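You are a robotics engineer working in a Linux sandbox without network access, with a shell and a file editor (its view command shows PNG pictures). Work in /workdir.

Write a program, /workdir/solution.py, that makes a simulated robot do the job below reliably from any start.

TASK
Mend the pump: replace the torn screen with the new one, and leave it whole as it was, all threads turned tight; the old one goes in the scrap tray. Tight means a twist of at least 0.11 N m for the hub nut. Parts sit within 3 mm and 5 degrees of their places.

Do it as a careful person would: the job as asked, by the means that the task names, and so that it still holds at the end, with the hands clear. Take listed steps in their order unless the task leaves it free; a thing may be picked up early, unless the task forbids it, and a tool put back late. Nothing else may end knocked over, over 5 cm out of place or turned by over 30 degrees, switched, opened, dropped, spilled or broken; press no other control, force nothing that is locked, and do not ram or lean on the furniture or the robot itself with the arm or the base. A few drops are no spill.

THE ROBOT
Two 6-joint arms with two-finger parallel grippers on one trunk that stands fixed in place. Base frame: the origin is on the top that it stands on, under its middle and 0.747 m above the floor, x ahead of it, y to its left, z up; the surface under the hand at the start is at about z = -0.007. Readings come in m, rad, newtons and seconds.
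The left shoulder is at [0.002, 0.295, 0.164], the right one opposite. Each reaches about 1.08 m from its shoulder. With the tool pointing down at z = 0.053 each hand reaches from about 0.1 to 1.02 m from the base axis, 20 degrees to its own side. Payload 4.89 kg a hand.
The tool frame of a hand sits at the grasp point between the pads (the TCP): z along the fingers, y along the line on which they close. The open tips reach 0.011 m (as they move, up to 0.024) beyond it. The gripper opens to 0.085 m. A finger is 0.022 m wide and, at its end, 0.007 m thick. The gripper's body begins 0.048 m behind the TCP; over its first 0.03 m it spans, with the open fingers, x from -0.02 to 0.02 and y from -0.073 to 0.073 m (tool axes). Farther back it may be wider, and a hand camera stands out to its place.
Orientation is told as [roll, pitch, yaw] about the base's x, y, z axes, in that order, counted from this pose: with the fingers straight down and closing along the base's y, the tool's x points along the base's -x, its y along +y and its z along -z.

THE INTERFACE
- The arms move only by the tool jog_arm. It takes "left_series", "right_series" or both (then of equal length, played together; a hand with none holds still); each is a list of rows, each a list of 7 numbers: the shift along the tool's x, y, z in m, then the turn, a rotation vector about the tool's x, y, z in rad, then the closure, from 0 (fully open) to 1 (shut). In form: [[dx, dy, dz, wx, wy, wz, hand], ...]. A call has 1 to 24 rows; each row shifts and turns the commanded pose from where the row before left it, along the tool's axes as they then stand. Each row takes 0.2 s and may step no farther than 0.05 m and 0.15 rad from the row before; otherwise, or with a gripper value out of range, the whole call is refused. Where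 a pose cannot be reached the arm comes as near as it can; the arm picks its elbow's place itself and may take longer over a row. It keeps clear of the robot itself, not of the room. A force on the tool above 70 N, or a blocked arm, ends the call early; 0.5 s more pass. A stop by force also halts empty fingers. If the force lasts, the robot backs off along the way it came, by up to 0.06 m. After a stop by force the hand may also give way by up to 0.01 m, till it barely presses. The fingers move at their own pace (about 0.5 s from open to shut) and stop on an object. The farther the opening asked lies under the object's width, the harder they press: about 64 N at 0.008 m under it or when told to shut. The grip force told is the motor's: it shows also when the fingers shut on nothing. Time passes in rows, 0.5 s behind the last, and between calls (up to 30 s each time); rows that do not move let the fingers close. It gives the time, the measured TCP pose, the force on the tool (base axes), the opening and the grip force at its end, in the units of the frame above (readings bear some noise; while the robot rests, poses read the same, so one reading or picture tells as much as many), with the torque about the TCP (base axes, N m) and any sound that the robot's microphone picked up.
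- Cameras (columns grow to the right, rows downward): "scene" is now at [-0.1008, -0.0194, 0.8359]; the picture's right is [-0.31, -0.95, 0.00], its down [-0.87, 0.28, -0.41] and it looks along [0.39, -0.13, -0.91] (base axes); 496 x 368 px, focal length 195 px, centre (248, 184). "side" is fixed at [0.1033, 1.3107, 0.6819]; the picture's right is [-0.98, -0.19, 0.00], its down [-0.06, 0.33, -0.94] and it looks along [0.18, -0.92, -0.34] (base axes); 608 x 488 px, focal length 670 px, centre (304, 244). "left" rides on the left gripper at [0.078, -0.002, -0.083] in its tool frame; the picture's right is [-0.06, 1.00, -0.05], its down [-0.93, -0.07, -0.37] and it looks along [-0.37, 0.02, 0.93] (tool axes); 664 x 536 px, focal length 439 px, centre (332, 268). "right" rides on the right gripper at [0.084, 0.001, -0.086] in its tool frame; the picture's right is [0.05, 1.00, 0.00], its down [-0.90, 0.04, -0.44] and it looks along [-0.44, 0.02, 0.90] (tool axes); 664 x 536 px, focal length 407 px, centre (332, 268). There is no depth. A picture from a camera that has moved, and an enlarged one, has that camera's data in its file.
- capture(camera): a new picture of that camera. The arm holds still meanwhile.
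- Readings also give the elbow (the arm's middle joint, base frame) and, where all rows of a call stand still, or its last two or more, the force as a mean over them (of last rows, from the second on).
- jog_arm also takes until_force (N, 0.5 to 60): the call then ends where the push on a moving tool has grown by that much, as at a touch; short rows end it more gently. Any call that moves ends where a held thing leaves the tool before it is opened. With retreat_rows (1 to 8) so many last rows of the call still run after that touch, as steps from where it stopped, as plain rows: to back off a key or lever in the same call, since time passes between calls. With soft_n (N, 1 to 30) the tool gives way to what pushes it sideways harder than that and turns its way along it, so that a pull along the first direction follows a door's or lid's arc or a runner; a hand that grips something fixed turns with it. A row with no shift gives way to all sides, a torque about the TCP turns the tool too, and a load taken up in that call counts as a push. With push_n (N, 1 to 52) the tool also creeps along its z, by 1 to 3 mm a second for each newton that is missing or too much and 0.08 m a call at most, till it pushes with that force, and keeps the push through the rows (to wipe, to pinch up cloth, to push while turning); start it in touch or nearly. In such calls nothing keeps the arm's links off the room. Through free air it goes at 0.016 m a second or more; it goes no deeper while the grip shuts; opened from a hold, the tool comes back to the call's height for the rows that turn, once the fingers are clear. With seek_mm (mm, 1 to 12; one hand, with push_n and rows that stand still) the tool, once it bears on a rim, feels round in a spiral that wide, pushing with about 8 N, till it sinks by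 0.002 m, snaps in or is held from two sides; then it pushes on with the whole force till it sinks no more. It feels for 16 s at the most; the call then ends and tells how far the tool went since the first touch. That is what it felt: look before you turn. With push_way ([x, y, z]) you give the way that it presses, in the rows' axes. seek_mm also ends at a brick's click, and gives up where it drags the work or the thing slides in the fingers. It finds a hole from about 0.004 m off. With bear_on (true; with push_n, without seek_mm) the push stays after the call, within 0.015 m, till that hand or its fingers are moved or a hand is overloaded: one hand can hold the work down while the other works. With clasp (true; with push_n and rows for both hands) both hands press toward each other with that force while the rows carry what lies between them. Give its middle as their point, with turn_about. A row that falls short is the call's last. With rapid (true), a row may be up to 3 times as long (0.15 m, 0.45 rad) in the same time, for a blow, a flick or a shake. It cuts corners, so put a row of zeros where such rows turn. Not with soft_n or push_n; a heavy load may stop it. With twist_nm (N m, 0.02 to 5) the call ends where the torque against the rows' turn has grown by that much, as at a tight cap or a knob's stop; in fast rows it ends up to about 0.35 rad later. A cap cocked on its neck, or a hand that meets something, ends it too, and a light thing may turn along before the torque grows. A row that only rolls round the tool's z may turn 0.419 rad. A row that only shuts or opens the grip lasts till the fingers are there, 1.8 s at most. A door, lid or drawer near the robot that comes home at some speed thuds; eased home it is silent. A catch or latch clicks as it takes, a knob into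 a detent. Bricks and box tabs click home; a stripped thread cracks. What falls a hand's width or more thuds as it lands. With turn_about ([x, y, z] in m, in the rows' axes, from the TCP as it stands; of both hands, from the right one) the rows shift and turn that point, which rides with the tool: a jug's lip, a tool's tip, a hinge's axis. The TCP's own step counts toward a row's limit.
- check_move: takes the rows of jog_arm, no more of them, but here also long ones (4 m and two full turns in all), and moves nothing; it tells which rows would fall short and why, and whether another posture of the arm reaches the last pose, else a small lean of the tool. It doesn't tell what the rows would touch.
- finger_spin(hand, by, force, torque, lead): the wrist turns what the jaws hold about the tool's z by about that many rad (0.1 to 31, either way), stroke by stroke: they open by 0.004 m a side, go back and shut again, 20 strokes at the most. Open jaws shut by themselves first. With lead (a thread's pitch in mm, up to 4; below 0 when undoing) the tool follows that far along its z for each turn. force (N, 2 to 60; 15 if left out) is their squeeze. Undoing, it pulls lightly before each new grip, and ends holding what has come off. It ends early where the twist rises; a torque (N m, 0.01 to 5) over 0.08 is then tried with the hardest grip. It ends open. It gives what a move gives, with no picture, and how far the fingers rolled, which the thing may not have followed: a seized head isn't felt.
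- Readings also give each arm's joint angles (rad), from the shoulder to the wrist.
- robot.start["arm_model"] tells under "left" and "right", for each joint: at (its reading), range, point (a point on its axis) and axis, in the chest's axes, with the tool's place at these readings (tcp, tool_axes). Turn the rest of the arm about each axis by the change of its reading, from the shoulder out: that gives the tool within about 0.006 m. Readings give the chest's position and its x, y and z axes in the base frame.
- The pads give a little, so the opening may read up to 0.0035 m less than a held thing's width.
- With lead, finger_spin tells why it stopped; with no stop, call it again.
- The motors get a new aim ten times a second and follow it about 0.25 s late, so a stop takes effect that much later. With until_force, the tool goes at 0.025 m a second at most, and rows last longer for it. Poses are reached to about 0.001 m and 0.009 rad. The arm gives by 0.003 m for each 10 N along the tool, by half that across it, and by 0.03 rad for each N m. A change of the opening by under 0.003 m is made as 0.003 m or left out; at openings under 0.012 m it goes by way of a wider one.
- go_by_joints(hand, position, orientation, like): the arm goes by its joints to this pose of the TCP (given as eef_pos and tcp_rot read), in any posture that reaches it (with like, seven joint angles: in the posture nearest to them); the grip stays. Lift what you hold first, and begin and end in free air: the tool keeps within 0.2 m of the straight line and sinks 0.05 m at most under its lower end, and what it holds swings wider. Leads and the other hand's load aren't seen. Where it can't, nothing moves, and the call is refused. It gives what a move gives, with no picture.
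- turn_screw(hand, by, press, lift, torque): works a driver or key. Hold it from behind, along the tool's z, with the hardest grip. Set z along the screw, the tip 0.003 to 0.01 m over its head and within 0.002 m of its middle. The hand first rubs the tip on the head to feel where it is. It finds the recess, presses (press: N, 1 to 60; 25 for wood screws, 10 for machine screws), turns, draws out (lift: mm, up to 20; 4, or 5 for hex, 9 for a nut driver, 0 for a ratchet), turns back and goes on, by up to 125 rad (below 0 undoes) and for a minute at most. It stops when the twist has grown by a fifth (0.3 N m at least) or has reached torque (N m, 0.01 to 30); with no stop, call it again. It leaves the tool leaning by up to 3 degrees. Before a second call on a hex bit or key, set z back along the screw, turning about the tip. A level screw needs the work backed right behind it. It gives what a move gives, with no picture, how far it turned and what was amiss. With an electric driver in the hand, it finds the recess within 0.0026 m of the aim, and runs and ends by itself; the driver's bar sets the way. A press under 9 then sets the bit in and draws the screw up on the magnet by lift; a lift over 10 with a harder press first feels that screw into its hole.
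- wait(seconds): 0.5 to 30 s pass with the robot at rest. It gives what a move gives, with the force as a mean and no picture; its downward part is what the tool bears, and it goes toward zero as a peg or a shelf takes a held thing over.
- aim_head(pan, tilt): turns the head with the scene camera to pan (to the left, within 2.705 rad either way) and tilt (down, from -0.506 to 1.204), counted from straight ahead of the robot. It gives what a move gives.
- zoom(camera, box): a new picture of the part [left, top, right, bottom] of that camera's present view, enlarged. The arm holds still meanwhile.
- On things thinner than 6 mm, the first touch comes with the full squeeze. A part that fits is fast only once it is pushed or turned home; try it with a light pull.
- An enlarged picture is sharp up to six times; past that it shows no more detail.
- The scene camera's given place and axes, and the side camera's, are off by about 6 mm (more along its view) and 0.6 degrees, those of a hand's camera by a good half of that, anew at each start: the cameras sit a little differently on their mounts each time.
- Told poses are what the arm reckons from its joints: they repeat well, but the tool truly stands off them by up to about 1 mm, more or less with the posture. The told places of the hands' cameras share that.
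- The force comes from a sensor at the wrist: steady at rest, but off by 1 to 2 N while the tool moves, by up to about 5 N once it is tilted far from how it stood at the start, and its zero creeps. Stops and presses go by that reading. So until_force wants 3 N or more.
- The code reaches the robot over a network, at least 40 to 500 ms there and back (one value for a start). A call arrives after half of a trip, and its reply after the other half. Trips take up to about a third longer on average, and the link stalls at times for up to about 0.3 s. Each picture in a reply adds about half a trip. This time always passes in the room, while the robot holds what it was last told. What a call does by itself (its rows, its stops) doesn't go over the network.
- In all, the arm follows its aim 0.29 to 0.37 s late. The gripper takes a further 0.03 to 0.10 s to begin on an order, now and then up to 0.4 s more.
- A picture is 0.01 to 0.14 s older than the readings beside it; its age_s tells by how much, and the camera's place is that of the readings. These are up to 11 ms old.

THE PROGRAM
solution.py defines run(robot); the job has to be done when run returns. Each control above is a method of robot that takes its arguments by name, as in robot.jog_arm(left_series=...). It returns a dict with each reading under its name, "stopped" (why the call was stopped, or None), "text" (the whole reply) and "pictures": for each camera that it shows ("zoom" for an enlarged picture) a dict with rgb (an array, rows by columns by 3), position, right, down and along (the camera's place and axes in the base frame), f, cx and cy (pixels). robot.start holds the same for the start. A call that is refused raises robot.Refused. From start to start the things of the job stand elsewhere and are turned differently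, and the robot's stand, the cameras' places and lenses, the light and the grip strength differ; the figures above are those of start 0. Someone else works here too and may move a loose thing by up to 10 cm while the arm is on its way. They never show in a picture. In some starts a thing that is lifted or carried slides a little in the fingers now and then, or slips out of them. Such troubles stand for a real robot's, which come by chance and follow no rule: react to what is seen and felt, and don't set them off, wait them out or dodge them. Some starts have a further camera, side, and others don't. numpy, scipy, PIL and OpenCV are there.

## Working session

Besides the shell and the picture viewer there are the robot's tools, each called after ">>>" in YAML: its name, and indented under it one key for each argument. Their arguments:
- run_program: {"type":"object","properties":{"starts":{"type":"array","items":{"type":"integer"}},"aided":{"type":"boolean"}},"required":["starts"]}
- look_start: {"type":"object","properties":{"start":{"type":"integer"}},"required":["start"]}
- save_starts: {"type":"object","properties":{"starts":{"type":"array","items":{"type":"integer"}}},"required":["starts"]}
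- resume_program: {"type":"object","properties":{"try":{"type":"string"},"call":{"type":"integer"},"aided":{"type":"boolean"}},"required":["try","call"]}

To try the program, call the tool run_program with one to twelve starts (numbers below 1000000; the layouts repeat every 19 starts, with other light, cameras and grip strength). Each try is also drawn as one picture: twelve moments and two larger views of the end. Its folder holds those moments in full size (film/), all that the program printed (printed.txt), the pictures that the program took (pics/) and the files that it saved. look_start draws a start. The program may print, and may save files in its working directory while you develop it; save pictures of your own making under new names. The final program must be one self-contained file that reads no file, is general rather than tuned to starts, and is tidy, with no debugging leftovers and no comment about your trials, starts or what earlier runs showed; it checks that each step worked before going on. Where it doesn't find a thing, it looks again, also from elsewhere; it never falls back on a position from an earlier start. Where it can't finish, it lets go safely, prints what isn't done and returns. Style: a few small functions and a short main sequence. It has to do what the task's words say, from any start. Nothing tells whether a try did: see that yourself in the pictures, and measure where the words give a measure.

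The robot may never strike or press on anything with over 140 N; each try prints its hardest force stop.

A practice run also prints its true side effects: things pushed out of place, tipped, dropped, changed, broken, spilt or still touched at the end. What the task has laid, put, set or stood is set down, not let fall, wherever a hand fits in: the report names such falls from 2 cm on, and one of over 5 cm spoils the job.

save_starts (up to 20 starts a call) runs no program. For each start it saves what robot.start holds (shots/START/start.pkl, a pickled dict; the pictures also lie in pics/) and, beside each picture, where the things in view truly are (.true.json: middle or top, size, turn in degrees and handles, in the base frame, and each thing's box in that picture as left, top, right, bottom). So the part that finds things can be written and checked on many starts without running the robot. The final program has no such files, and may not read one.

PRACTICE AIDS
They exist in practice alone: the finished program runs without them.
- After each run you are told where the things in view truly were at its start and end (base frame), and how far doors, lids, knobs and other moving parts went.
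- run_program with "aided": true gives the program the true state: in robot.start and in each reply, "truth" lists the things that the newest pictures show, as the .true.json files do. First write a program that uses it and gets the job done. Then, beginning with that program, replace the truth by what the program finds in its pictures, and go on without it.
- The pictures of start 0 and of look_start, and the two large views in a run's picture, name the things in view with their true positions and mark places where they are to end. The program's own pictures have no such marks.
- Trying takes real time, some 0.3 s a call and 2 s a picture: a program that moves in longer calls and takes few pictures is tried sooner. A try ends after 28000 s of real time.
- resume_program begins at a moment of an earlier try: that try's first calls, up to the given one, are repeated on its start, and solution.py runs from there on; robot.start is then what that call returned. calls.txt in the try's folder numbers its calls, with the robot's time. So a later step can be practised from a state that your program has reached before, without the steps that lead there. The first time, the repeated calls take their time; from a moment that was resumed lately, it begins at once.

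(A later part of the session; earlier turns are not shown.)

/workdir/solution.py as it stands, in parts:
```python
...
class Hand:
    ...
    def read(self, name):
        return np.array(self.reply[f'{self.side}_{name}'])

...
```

>>> run_program:
  starts: [85,86,87,88,89,90,91,92,93,94,95,96]
  aided: false

```text
start 85: the program ran to its end; ended at 1006 s after 605 calls; force stops 0; side effects: none; picture: runs/057_start85/film.png
truly, at the start (base frame, m): pump housing middle [0.264, -0.115, 0.084], turned -96.0 degrees; new screen middle [0.274, -0.34, 0.006], turned 175.0 degrees; filter guard middle [0.263, -0.115, 0.093], turned -96.0 degrees; spray arm middle [0.263, -0.115, 0.129], turned -96.0 degrees; hub nut middle [0.263, -0.115, 0.151], turned 63.0 degrees; spindle cap middle [0.263, -0.115, 0.172], turned -96.0 degrees; torn screen middle [0.263, -0.115, 0.073], turned -96.0 degrees; scrap tray top [0.214, 0.141, 0.001], turned -82.0 degrees; leaflet middle [0.552, -0.117, 0.126], turned -66.0 degrees; instant noodle cup middle [0.586, -0.455, 0.047], turned -58.0 degrees
truly, at the end (base frame, m): pump housing middle [0.264, -0.115, 0.084], turned -96.0 degrees; new screen middle [0.262, -0.115, 0.073], turned -120.0 degrees; filter guard middle [0.262, -0.115, 0.093], turned -96.0 degrees; spray arm middle [0.263, -0.115, 0.129], turned -96.0 degrees; hub nut middle [0.263, -0.115, 0.149], turned 139.0 degrees; spindle cap middle [0.263, -0.115, 0.172], turned -97.0 degrees; torn screen middle [0.217, 0.138, 0.01], turned -148.0 degrees; scrap tray top [0.214, 0.141, 0.001], turned -82.0 degrees
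nut: the jaws did not shut on the nut
The pump is mended.

start 86: the program ran to its end; ended at 899 s after 555 calls; force stops 0; side effects: none; picture: runs/057_start86/film.png
truly, at the start (base frame, m): pump housing middle [0.337, 0.184, 0.082], turned -78.0 degrees; new screen middle [0.388, 0.402, 0.005], turned 133.0 degrees; filter guard middle [0.336, 0.184, 0.091], turned -78.0 degrees; spray arm middle [0.336, 0.184, 0.127], turned -78.0 degrees; hub nut middle [0.336, 0.184, 0.149], turned -134.0 degrees; spindle cap middle [0.336, 0.184, 0.169], turned -78.0 degrees; torn screen middle [0.336, 0.184, 0.071], turned -78.0 degrees; scrap tray top [0.244, -0.046, 0.0], turned -99.0 degrees
truly, at the end (base frame, m): pump housing middle [0.336, 0.185, 0.082], turned -78.0 degrees; new screen middle [0.336, 0.185, 0.071], turned 29.0 degrees; filter guard middle [0.336, 0.185, 0.091], turned -77.0 degrees; spray arm middle [0.336, 0.185, 0.127], turned -78.0 degrees; hub nut middle [0.335, 0.185, 0.147], turned -174.0 degrees; spindle cap middle [0.335, 0.185, 0.169], turned -77.0 degrees; torn screen middle [0.244, -0.046, 0.009], turned -52.0 degrees; scrap tray top [0.244, -0.046, 0.0], turned -99.0 degrees
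new screen: the jaws did not shut on the new screen
The pump is mended.

start 87: the program ran to its end; ended at 951 s after 564 calls; force stops 0; side effects: none; picture: runs/057_start87/film.png
truly, at the start (base frame, m): pump housing middle [0.389, 0.15, 0.078], turned -81.0 degrees; new screen middle [0.109, 0.222, 0.0], turned 29.0 degrees; filter guard middle [0.388, 0.149, 0.087], turned -81.0 degrees; spray arm middle [0.388, 0.149, 0.123], turned -81.0 degrees; hub nut middle [0.388, 0.149, 0.146], turned -101.0 degrees; spindle cap middle [0.388, 0.149, 0.166], turned -81.0 degrees; torn screen middle [0.388, 0.149, 0.067], turned -81.0 degrees; applesauce jar middle [0.481, 0.572, 0.061], turned -177.0 degrees; toilet paper roll middle [0.599, -0.119, 0.041], turned 123.0 degrees; leaflet middle [0.646, 0.247, 0.125], turned -93.0 degrees
truly, at the end (base frame, m): pump housing middle [0.389, 0.15, 0.078], turned -81.0 degrees; new screen middle [0.388, 0.149, 0.067], turned 30.0 degrees; filter guard middle [0.388, 0.15, 0.087], turned -81.0 degrees; spray arm middle [0.388, 0.149, 0.123], turned -81.0 degrees; hub nut middle [0.388, 0.149, 0.143], turned -45.0 degrees; spindle cap middle [0.388, 0.149, 0.166], turned -80.0 degrees; torn screen middle [0.277, -0.107, 0.004], turned -9.0 degrees; scrap tray top [0.277, -0.106, -0.005], turned -88.0 degrees
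The pump is mended.

start 88: the program ran to its end; ended at 1044 s after 568 calls; force stops 0; side effects: none; picture: runs/057_start88/film.png
truly, at the start (base frame, m): pump housing middle [0.292, 0.032, 0.078], turned -106.0 degrees; new screen middle [0.375, 0.31, 0.005], turned -170.0 degrees; filter guard middle [0.291, 0.033, 0.086], turned -106.0 degrees; spray arm middle [0.291, 0.033, 0.121], turned -106.0 degrees; hub nut middle [0.291, 0.033, 0.141], turned -7.0 degrees; spindle cap middle [0.291, 0.033, 0.16], turned -106.0 degrees; torn screen middle [0.291, 0.033, 0.067], turned -106.0 degrees; scrap tray top [0.21, -0.155, 0.0], turned -98.0 degrees; leaflet middle [0.579, 0.088, 0.124], turned -97.0 degrees; applesauce jar middle [0.444, -0.243, 0.066], turned 64.0 degrees; cereal box middle [0.414, -0.492, 0.136], turned -150.0 degrees
truly, at the end (base frame, m): pump housing middle [0.291, 0.032, 0.078], turned -106.0 degrees; new screen middle [0.29, 0.033, 0.067], turned 72.0 degrees; filter guard middle [0.29, 0.033, 0.086], turned -106.0 degrees; spray arm middle [0.291, 0.033, 0.121], turned -107.0 degrees; hub nut middle [0.29, 0.033, 0.139], turned -123.0 degrees; spindle cap middle [0.29, 0.033, 0.16], turned -106.0 degrees; torn screen middle [0.215, -0.156, 0.009], turned -44.0 degrees; scrap tray top [0.21, -0.155, 0.0], turned -98.0 degrees; cereal box middle [0.414, -0.492, 0.136], turned -150.0 degrees
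The pump is mended.

start 89: the program ran to its end; ended at 867 s after 507 calls; force stops 0; side effects: none; picture: runs/057_start89/film.png
truly, at the start (base frame, m): pump housing middle [0.283, -0.129, 0.071], turned -44.0 degrees; new screen middle [0.245, -0.36, 0.002], turned -174.0 degrees; filter guard middle [0.282, -0.129, 0.08], turned -44.0 degrees; spray arm middle [0.282, -0.129, 0.112], turned -44.0 degrees; hub nut middle [0.282, -0.129, 0.13], turned -44.0 degrees; spindle cap middle [0.282, -0.129, 0.151], turned -44.0 degrees; torn screen middle [0.282, -0.129, 0.061], turned -44.0 degrees; scrap tray top [0.257, 0.177, -0.003], turned -88.0 degrees; leaflet middle [0.51, -0.1, 0.126], turned -92.0 degrees
truly, at the end (base frame, m): pump housing middle [0.282, -0.129, 0.071], turned -44.0 degrees; new screen middle [0.282, -0.13, 0.061], turned -105.0 degrees; filter guard middle [0.282, -0.13, 0.08], turned -43.0 degrees; spray arm middle [0.281, -0.13, 0.112], turned -44.0 degrees; hub nut middle [0.281, -0.13, 0.13], turned -79.0 degrees; spindle cap middle [0.281, -0.13, 0.151], turned -46.0 degrees; torn screen middle [0.258, 0.175, 0.006], turned -162.0 degrees; scrap tray top [0.257, 0.177, -0.003], turned -88.0 degrees
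The pump is mended.

start 90: the program ran to its end; ended at 1092 s after 534 calls; force stops 0; side effects: none; picture: runs/057_start90/film.png
truly, at the start (base frame, m): pump housing middle [0.279, 0.149, 0.079], turned -92.0 degrees; new screen middle [0.293, 0.398, 0.009], turned -100.0 degrees; filter guard middle [0.278, 0.149, 0.088], turned -92.0 degrees; spray arm middle [0.278, 0.149, 0.121], turned -92.0 degrees; hub nut middle [0.278, 0.149, 0.141], turned 165.0 degrees; torn screen middle [0.278, 0.149, 0.069], turned -92.0 degrees; scrap tray top [0.228, -0.136, 0.004], turned -89.0 degrees; water bottle middle [0.474, -0.074, 0.1], turned 178.0 degrees; leaflet middle [0.525, 0.275, 0.127], turned -75.0 degrees
truly, at the end (base frame, m): pump housing middle [0.279, 0.149, 0.079], turned -92.0 degrees; new screen middle [0.278, 0.149, 0.069], turned 138.0 degrees; filter guard middle [0.278, 0.149, 0.088], turned -92.0 degrees; spray arm middle [0.278, 0.149, 0.121], turned -92.0 degrees; hub nut middle [0.278, 0.149, 0.139], turned -31.0 degrees; spindle cap middle [0.278, 0.149, 0.159], turned -92.0 degrees; torn screen middle [0.23, -0.134, 0.013], turned 4.0 degrees; scrap tray top [0.228, -0.136, 0.004], turned -89.0 degrees
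The pump is mended.

start 91: the program ran to its end; ended at 942 s after 541 calls; force stops 0; side effects: none; picture: runs/057_start91/film.png
truly, at the start (base frame, m): pump housing middle [0.315, -0.096, 0.086], turned -63.0 degrees; new screen middle [0.301, -0.335, 0.009], turned 57.0 degrees; filter guard middle [0.314, -0.096, 0.095], turned -63.0 degrees; spray arm middle [0.314, -0.096, 0.131], turned -63.0 degrees; hub nut middle [0.314, -0.096, 0.15], turned -63.0 degrees; spindle cap middle [0.314, -0.096, 0.173], turned -63.0 degrees; torn screen middle [0.314, -0.096, 0.074], turned -63.0 degrees; scrap tray top [0.238, 0.157, 0.003], turned -94.0 degrees; leaflet middle [0.574, -0.122, 0.126], turned -102.0 degrees; instant noodle cup middle [0.473, 0.35, 0.049], turned 75.0 degrees
truly, at the end (base frame, m): pump housing middle [0.315, -0.096, 0.086], turned -63.0 degrees; new screen middle [0.313, -0.097, 0.074], turned 154.0 degrees; filter guard middle [0.313, -0.096, 0.095], turned -63.0 degrees; spray arm middle [0.313, -0.096, 0.131], turned -64.0 degrees; hub nut middle [0.314, -0.096, 0.15], turned -152.0 degrees; spindle cap middle [0.314, -0.096, 0.173], turned -62.0 degrees; torn screen middle [0.24, 0.157, 0.013], turned -143.0 degrees; scrap tray top [0.238, 0.157, 0.003], turned -94.0 degrees
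The pump is mended.

start 92: the program ran to its end; ended at 1044 s after 608 calls; force stops 0; side effects: none; picture: runs/057_start92/film.png
truly, at the start (base frame, m): pump housing middle [0.244, 0.114, 0.073], turned -161.0 degrees; new screen middle [0.287, 0.382, 0.0], turned -96.0 degrees; filter guard middle [0.243, 0.114, 0.081], turned -161.0 degrees; spray arm middle [0.243, 0.114, 0.115], turned -161.0 degrees; hub nut middle [0.243, 0.114, 0.136], turned 113.0 degrees; torn screen middle [0.243, 0.114, 0.062], turned -161.0 degrees; scrap tray top [0.288, -0.162, -0.005], turned -83.0 degrees; leaflet middle [0.576, 0.173, 0.126], turned -103.0 degrees; instant noodle cup middle [0.505, 0.556, 0.041], turned -82.0 degrees; scrap tray middle [0.288, -0.162, 0.003], turned -83.0 degrees
truly, at the end (base frame, m): pump housing middle [0.244, 0.113, 0.073], turned -161.0 degrees; new screen middle [0.243, 0.114, 0.062], turned -177.0 degrees; filter guard middle [0.244, 0.114, 0.081], turned -161.0 degrees; spray arm middle [0.243, 0.114, 0.115], turned -161.0 degrees; hub nut middle [0.243, 0.114, 0.134], turned -142.0 degrees; spindle cap middle [0.243, 0.114, 0.155], turned -76.0 degrees; torn screen middle [0.29, -0.163, 0.004], turned -89.0 degrees; scrap tray top [0.288, -0.162, -0.005], turned -83.0 degrees
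spray arm: it slipped out of the fingers
cap: the cap has toppled
The pump is mended.

start 93: the program ran to its end; ended at 921 s after 553 calls; force stops 0; side effects: none; picture: runs/057_start93/film.png
truly, at the start (base frame, m): pump housing middle [0.369, 0.107, 0.08], turned -117.0 degrees; new screen middle [0.23, -0.105, 0.004], turned -169.0 degrees; filter guard middle [0.368, 0.107, 0.089], turned -117.0 degrees; spray arm middle [0.368, 0.107, 0.124], turned -117.0 degrees; hub nut middle [0.368, 0.107, 0.146], turned 174.0 degrees; spindle cap middle [0.368, 0.107, 0.166], turned -117.0 degrees; torn screen middle [0.368, 0.107, 0.069], turned -117.0 degrees; scrap tray top [0.259, 0.408, -0.001], turned -85.0 degrees; leaflet middle [0.589, 0.099, 0.123], turned -92.0 degrees; soda can middle [0.575, 0.464, 0.056], turned -2.0 degrees; scrap tray middle [0.259, 0.408, 0.007], turned -85.0 degrees
truly, at the end (base frame, m): pump housing middle [0.369, 0.107, 0.08], turned -117.0 degrees; new screen middle [0.368, 0.107, 0.069], turned 137.0 degrees; filter guard middle [0.368, 0.107, 0.089], turned -117.0 degrees; spray arm middle [0.368, 0.107, 0.124], turned -118.0 degrees; hub nut middle [0.368, 0.107, 0.144], turned -130.0 degrees; spindle cap middle [0.368, 0.107, 0.166], turned -117.0 degrees; torn screen middle [0.26, 0.409, 0.008], turned -76.0 degrees; scrap tray top [0.259, 0.408, -0.001], turned -85.0 degrees
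The pump is mended.

start 94: the program ran to its end; ended at 899 s after 557 calls; force stops 0; side effects: none; picture: runs/057_start94/film.png
truly, at the start (base frame, m): pump housing middle [0.254, 0.06, 0.074], turned -75.0 degrees; new screen middle [0.187, 0.269, 0.006], turned -51.0 degrees; filter guard middle [0.253, 0.06, 0.082], turned -75.0 degrees; spray arm middle [0.253, 0.06, 0.114], turned -75.0 degrees; hub nut middle [0.253, 0.06, 0.132], turned -75.0 degrees; spindle cap middle [0.253, 0.06, 0.152], turned -75.0 degrees; torn screen middle [0.253, 0.06, 0.065], turned -75.0 degrees; leaflet middle [0.563, 0.188, 0.122], turned -96.0 degrees; scrap tray middle [0.264, -0.176, 0.01], turned -92.0 degrees
truly, at the end (base frame, m): pump housing middle [0.254, 0.06, 0.074], turned -75.0 degrees; new screen middle [0.254, 0.059, 0.065], turned -96.0 degrees; filter guard middle [0.254, 0.059, 0.082], turned -75.0 degrees; spray arm middle [0.254, 0.06, 0.114], turned -75.0 degrees; hub nut middle [0.253, 0.06, 0.132], turned -37.0 degrees; spindle cap middle [0.253, 0.06, 0.152], turned -76.0 degrees; torn screen middle [0.265, -0.175, 0.01], turned 3.0 degrees; scrap tray top [0.264, -0.176, 0.002], turned -92.0 degrees
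The pump is mended.

start 95: the program ran to its end; ended at 929 s after 590 calls; force stops 0; side effects: none; picture: runs/057_start95/film.png
truly, at the start (base frame, m): pump housing middle [0.295, -0.122, 0.07], turned -169.0 degrees; new screen middle [0.256, -0.363, 0.001], turned 129.0 degrees; filter guard middle [0.295, -0.121, 0.078], turned -169.0 degrees; spray arm middle [0.295, -0.121, 0.11], turned -169.0 degrees; torn screen middle [0.295, -0.121, 0.06], turned -169.0 degrees; scrap tray top [0.231, 0.128, -0.003], turned -84.0 degrees; leaflet middle [0.563, -0.075, 0.128], turned -73.0 degrees; cereal box middle [0.38, -0.657, 0.133], turned -99.0 degrees
truly, at the end (base frame, m): pump housing middle [0.293, -0.123, 0.07], turned -169.0 degrees; new screen middle [0.293, -0.121, 0.06], turned -173.0 degrees; filter guard middle [0.293, -0.121, 0.078], turned -169.0 degrees; spray arm middle [0.293, -0.121, 0.11], turned -168.0 degrees; hub nut middle [0.293, -0.122, 0.128], turned -87.0 degrees; spindle cap middle [0.293, -0.122, 0.148], turned -160.0 degrees; torn screen middle [0.233, 0.125, 0.005], turned 169.0 degrees; scrap tray top [0.232, 0.128, -0.003], turned -84.0 degrees
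The pump is mended.

start 96: the program ran to its end; ended at 954 s after 518 calls; force stops 0; side effects: none; picture: runs/057_start96/film.png
truly, at the start (base frame, m): pump housing middle [0.275, 0.004, 0.085], turned 128.0 degrees; new screen middle [0.203, -0.276, 0.008], turned -150.0 degrees; filter guard middle [0.275, 0.005, 0.093], turned 128.0 degrees; bearing ring middle [0.275, 0.005, 0.111], turned 128.0 degrees; spray arm middle [0.275, 0.005, 0.129], turned 128.0 degrees; hub nut middle [0.275, 0.005, 0.151], turned -162.0 degrees; spindle cap middle [0.275, 0.005, 0.171], turned 128.0 degrees; torn screen middle [0.275, 0.005, 0.073], turned 128.0 degrees; scrap tray top [0.124, 0.187, 0.002], turned 94.0 degrees; honey jar middle [0.379, -0.256, 0.046], turned -110.0 degrees
truly, at the end (base frame, m): pump housing middle [0.274, 0.005, 0.085], turned 128.0 degrees; new screen middle [0.275, 0.006, 0.073], turned 99.0 degrees; filter guard middle [0.275, 0.006, 0.093], turned 128.0 degrees; bearing ring middle [0.275, 0.006, 0.111], turned 131.0 degrees; spray arm middle [0.275, 0.006, 0.129], turned 128.0 degrees; hub nut middle [0.275, 0.005, 0.149], turned 115.0 degrees; spindle cap middle [0.275, 0.005, 0.171], turned 129.0 degrees; torn screen middle [0.125, 0.186, 0.012], turned -167.0 degrees; scrap tray top [0.125, 0.187, 0.002], turned 94.0 degrees
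The pump is mended.
```

```bash
cd /workdir && cmp solution.py dev/main_057.py && echo same && wc -l solution.py && ls runs | tail -15 && ls runs/057_start92 && cat runs/057_start92/printed.txt && python3 -c "import ast;ast.parse(open('solution.py').read());print('ok')" && grep -nE "open\(|truth|imwrite|pickle|np\.load|np\.save" solution.py
```

```text
same
1061 solution.py
054_start81
055_start81
056_start81
057_start85
057_start86
057_start87
057_start88
057_start89
057_start90
057_start91
057_start92
057_start93
057_start94
057_start95
057_start96
calls.txt
film
film.png
pics
printed.txt
solution.py
spray arm: it slipped out of the fingers
cap: the cap has toppled
The pump is mended.
ok
```

View /workdir/runs/057_start92/film.png

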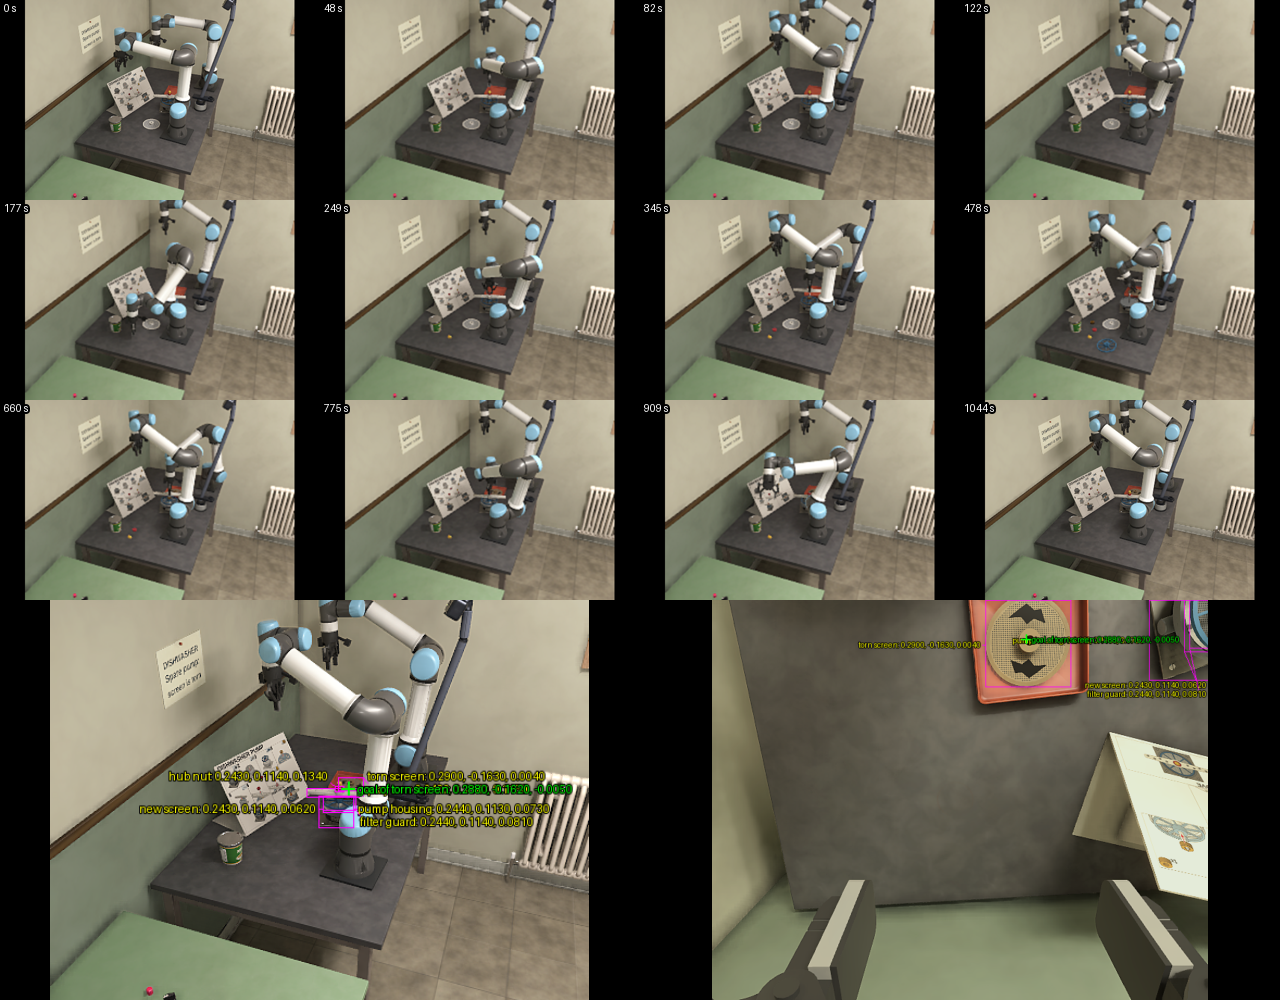

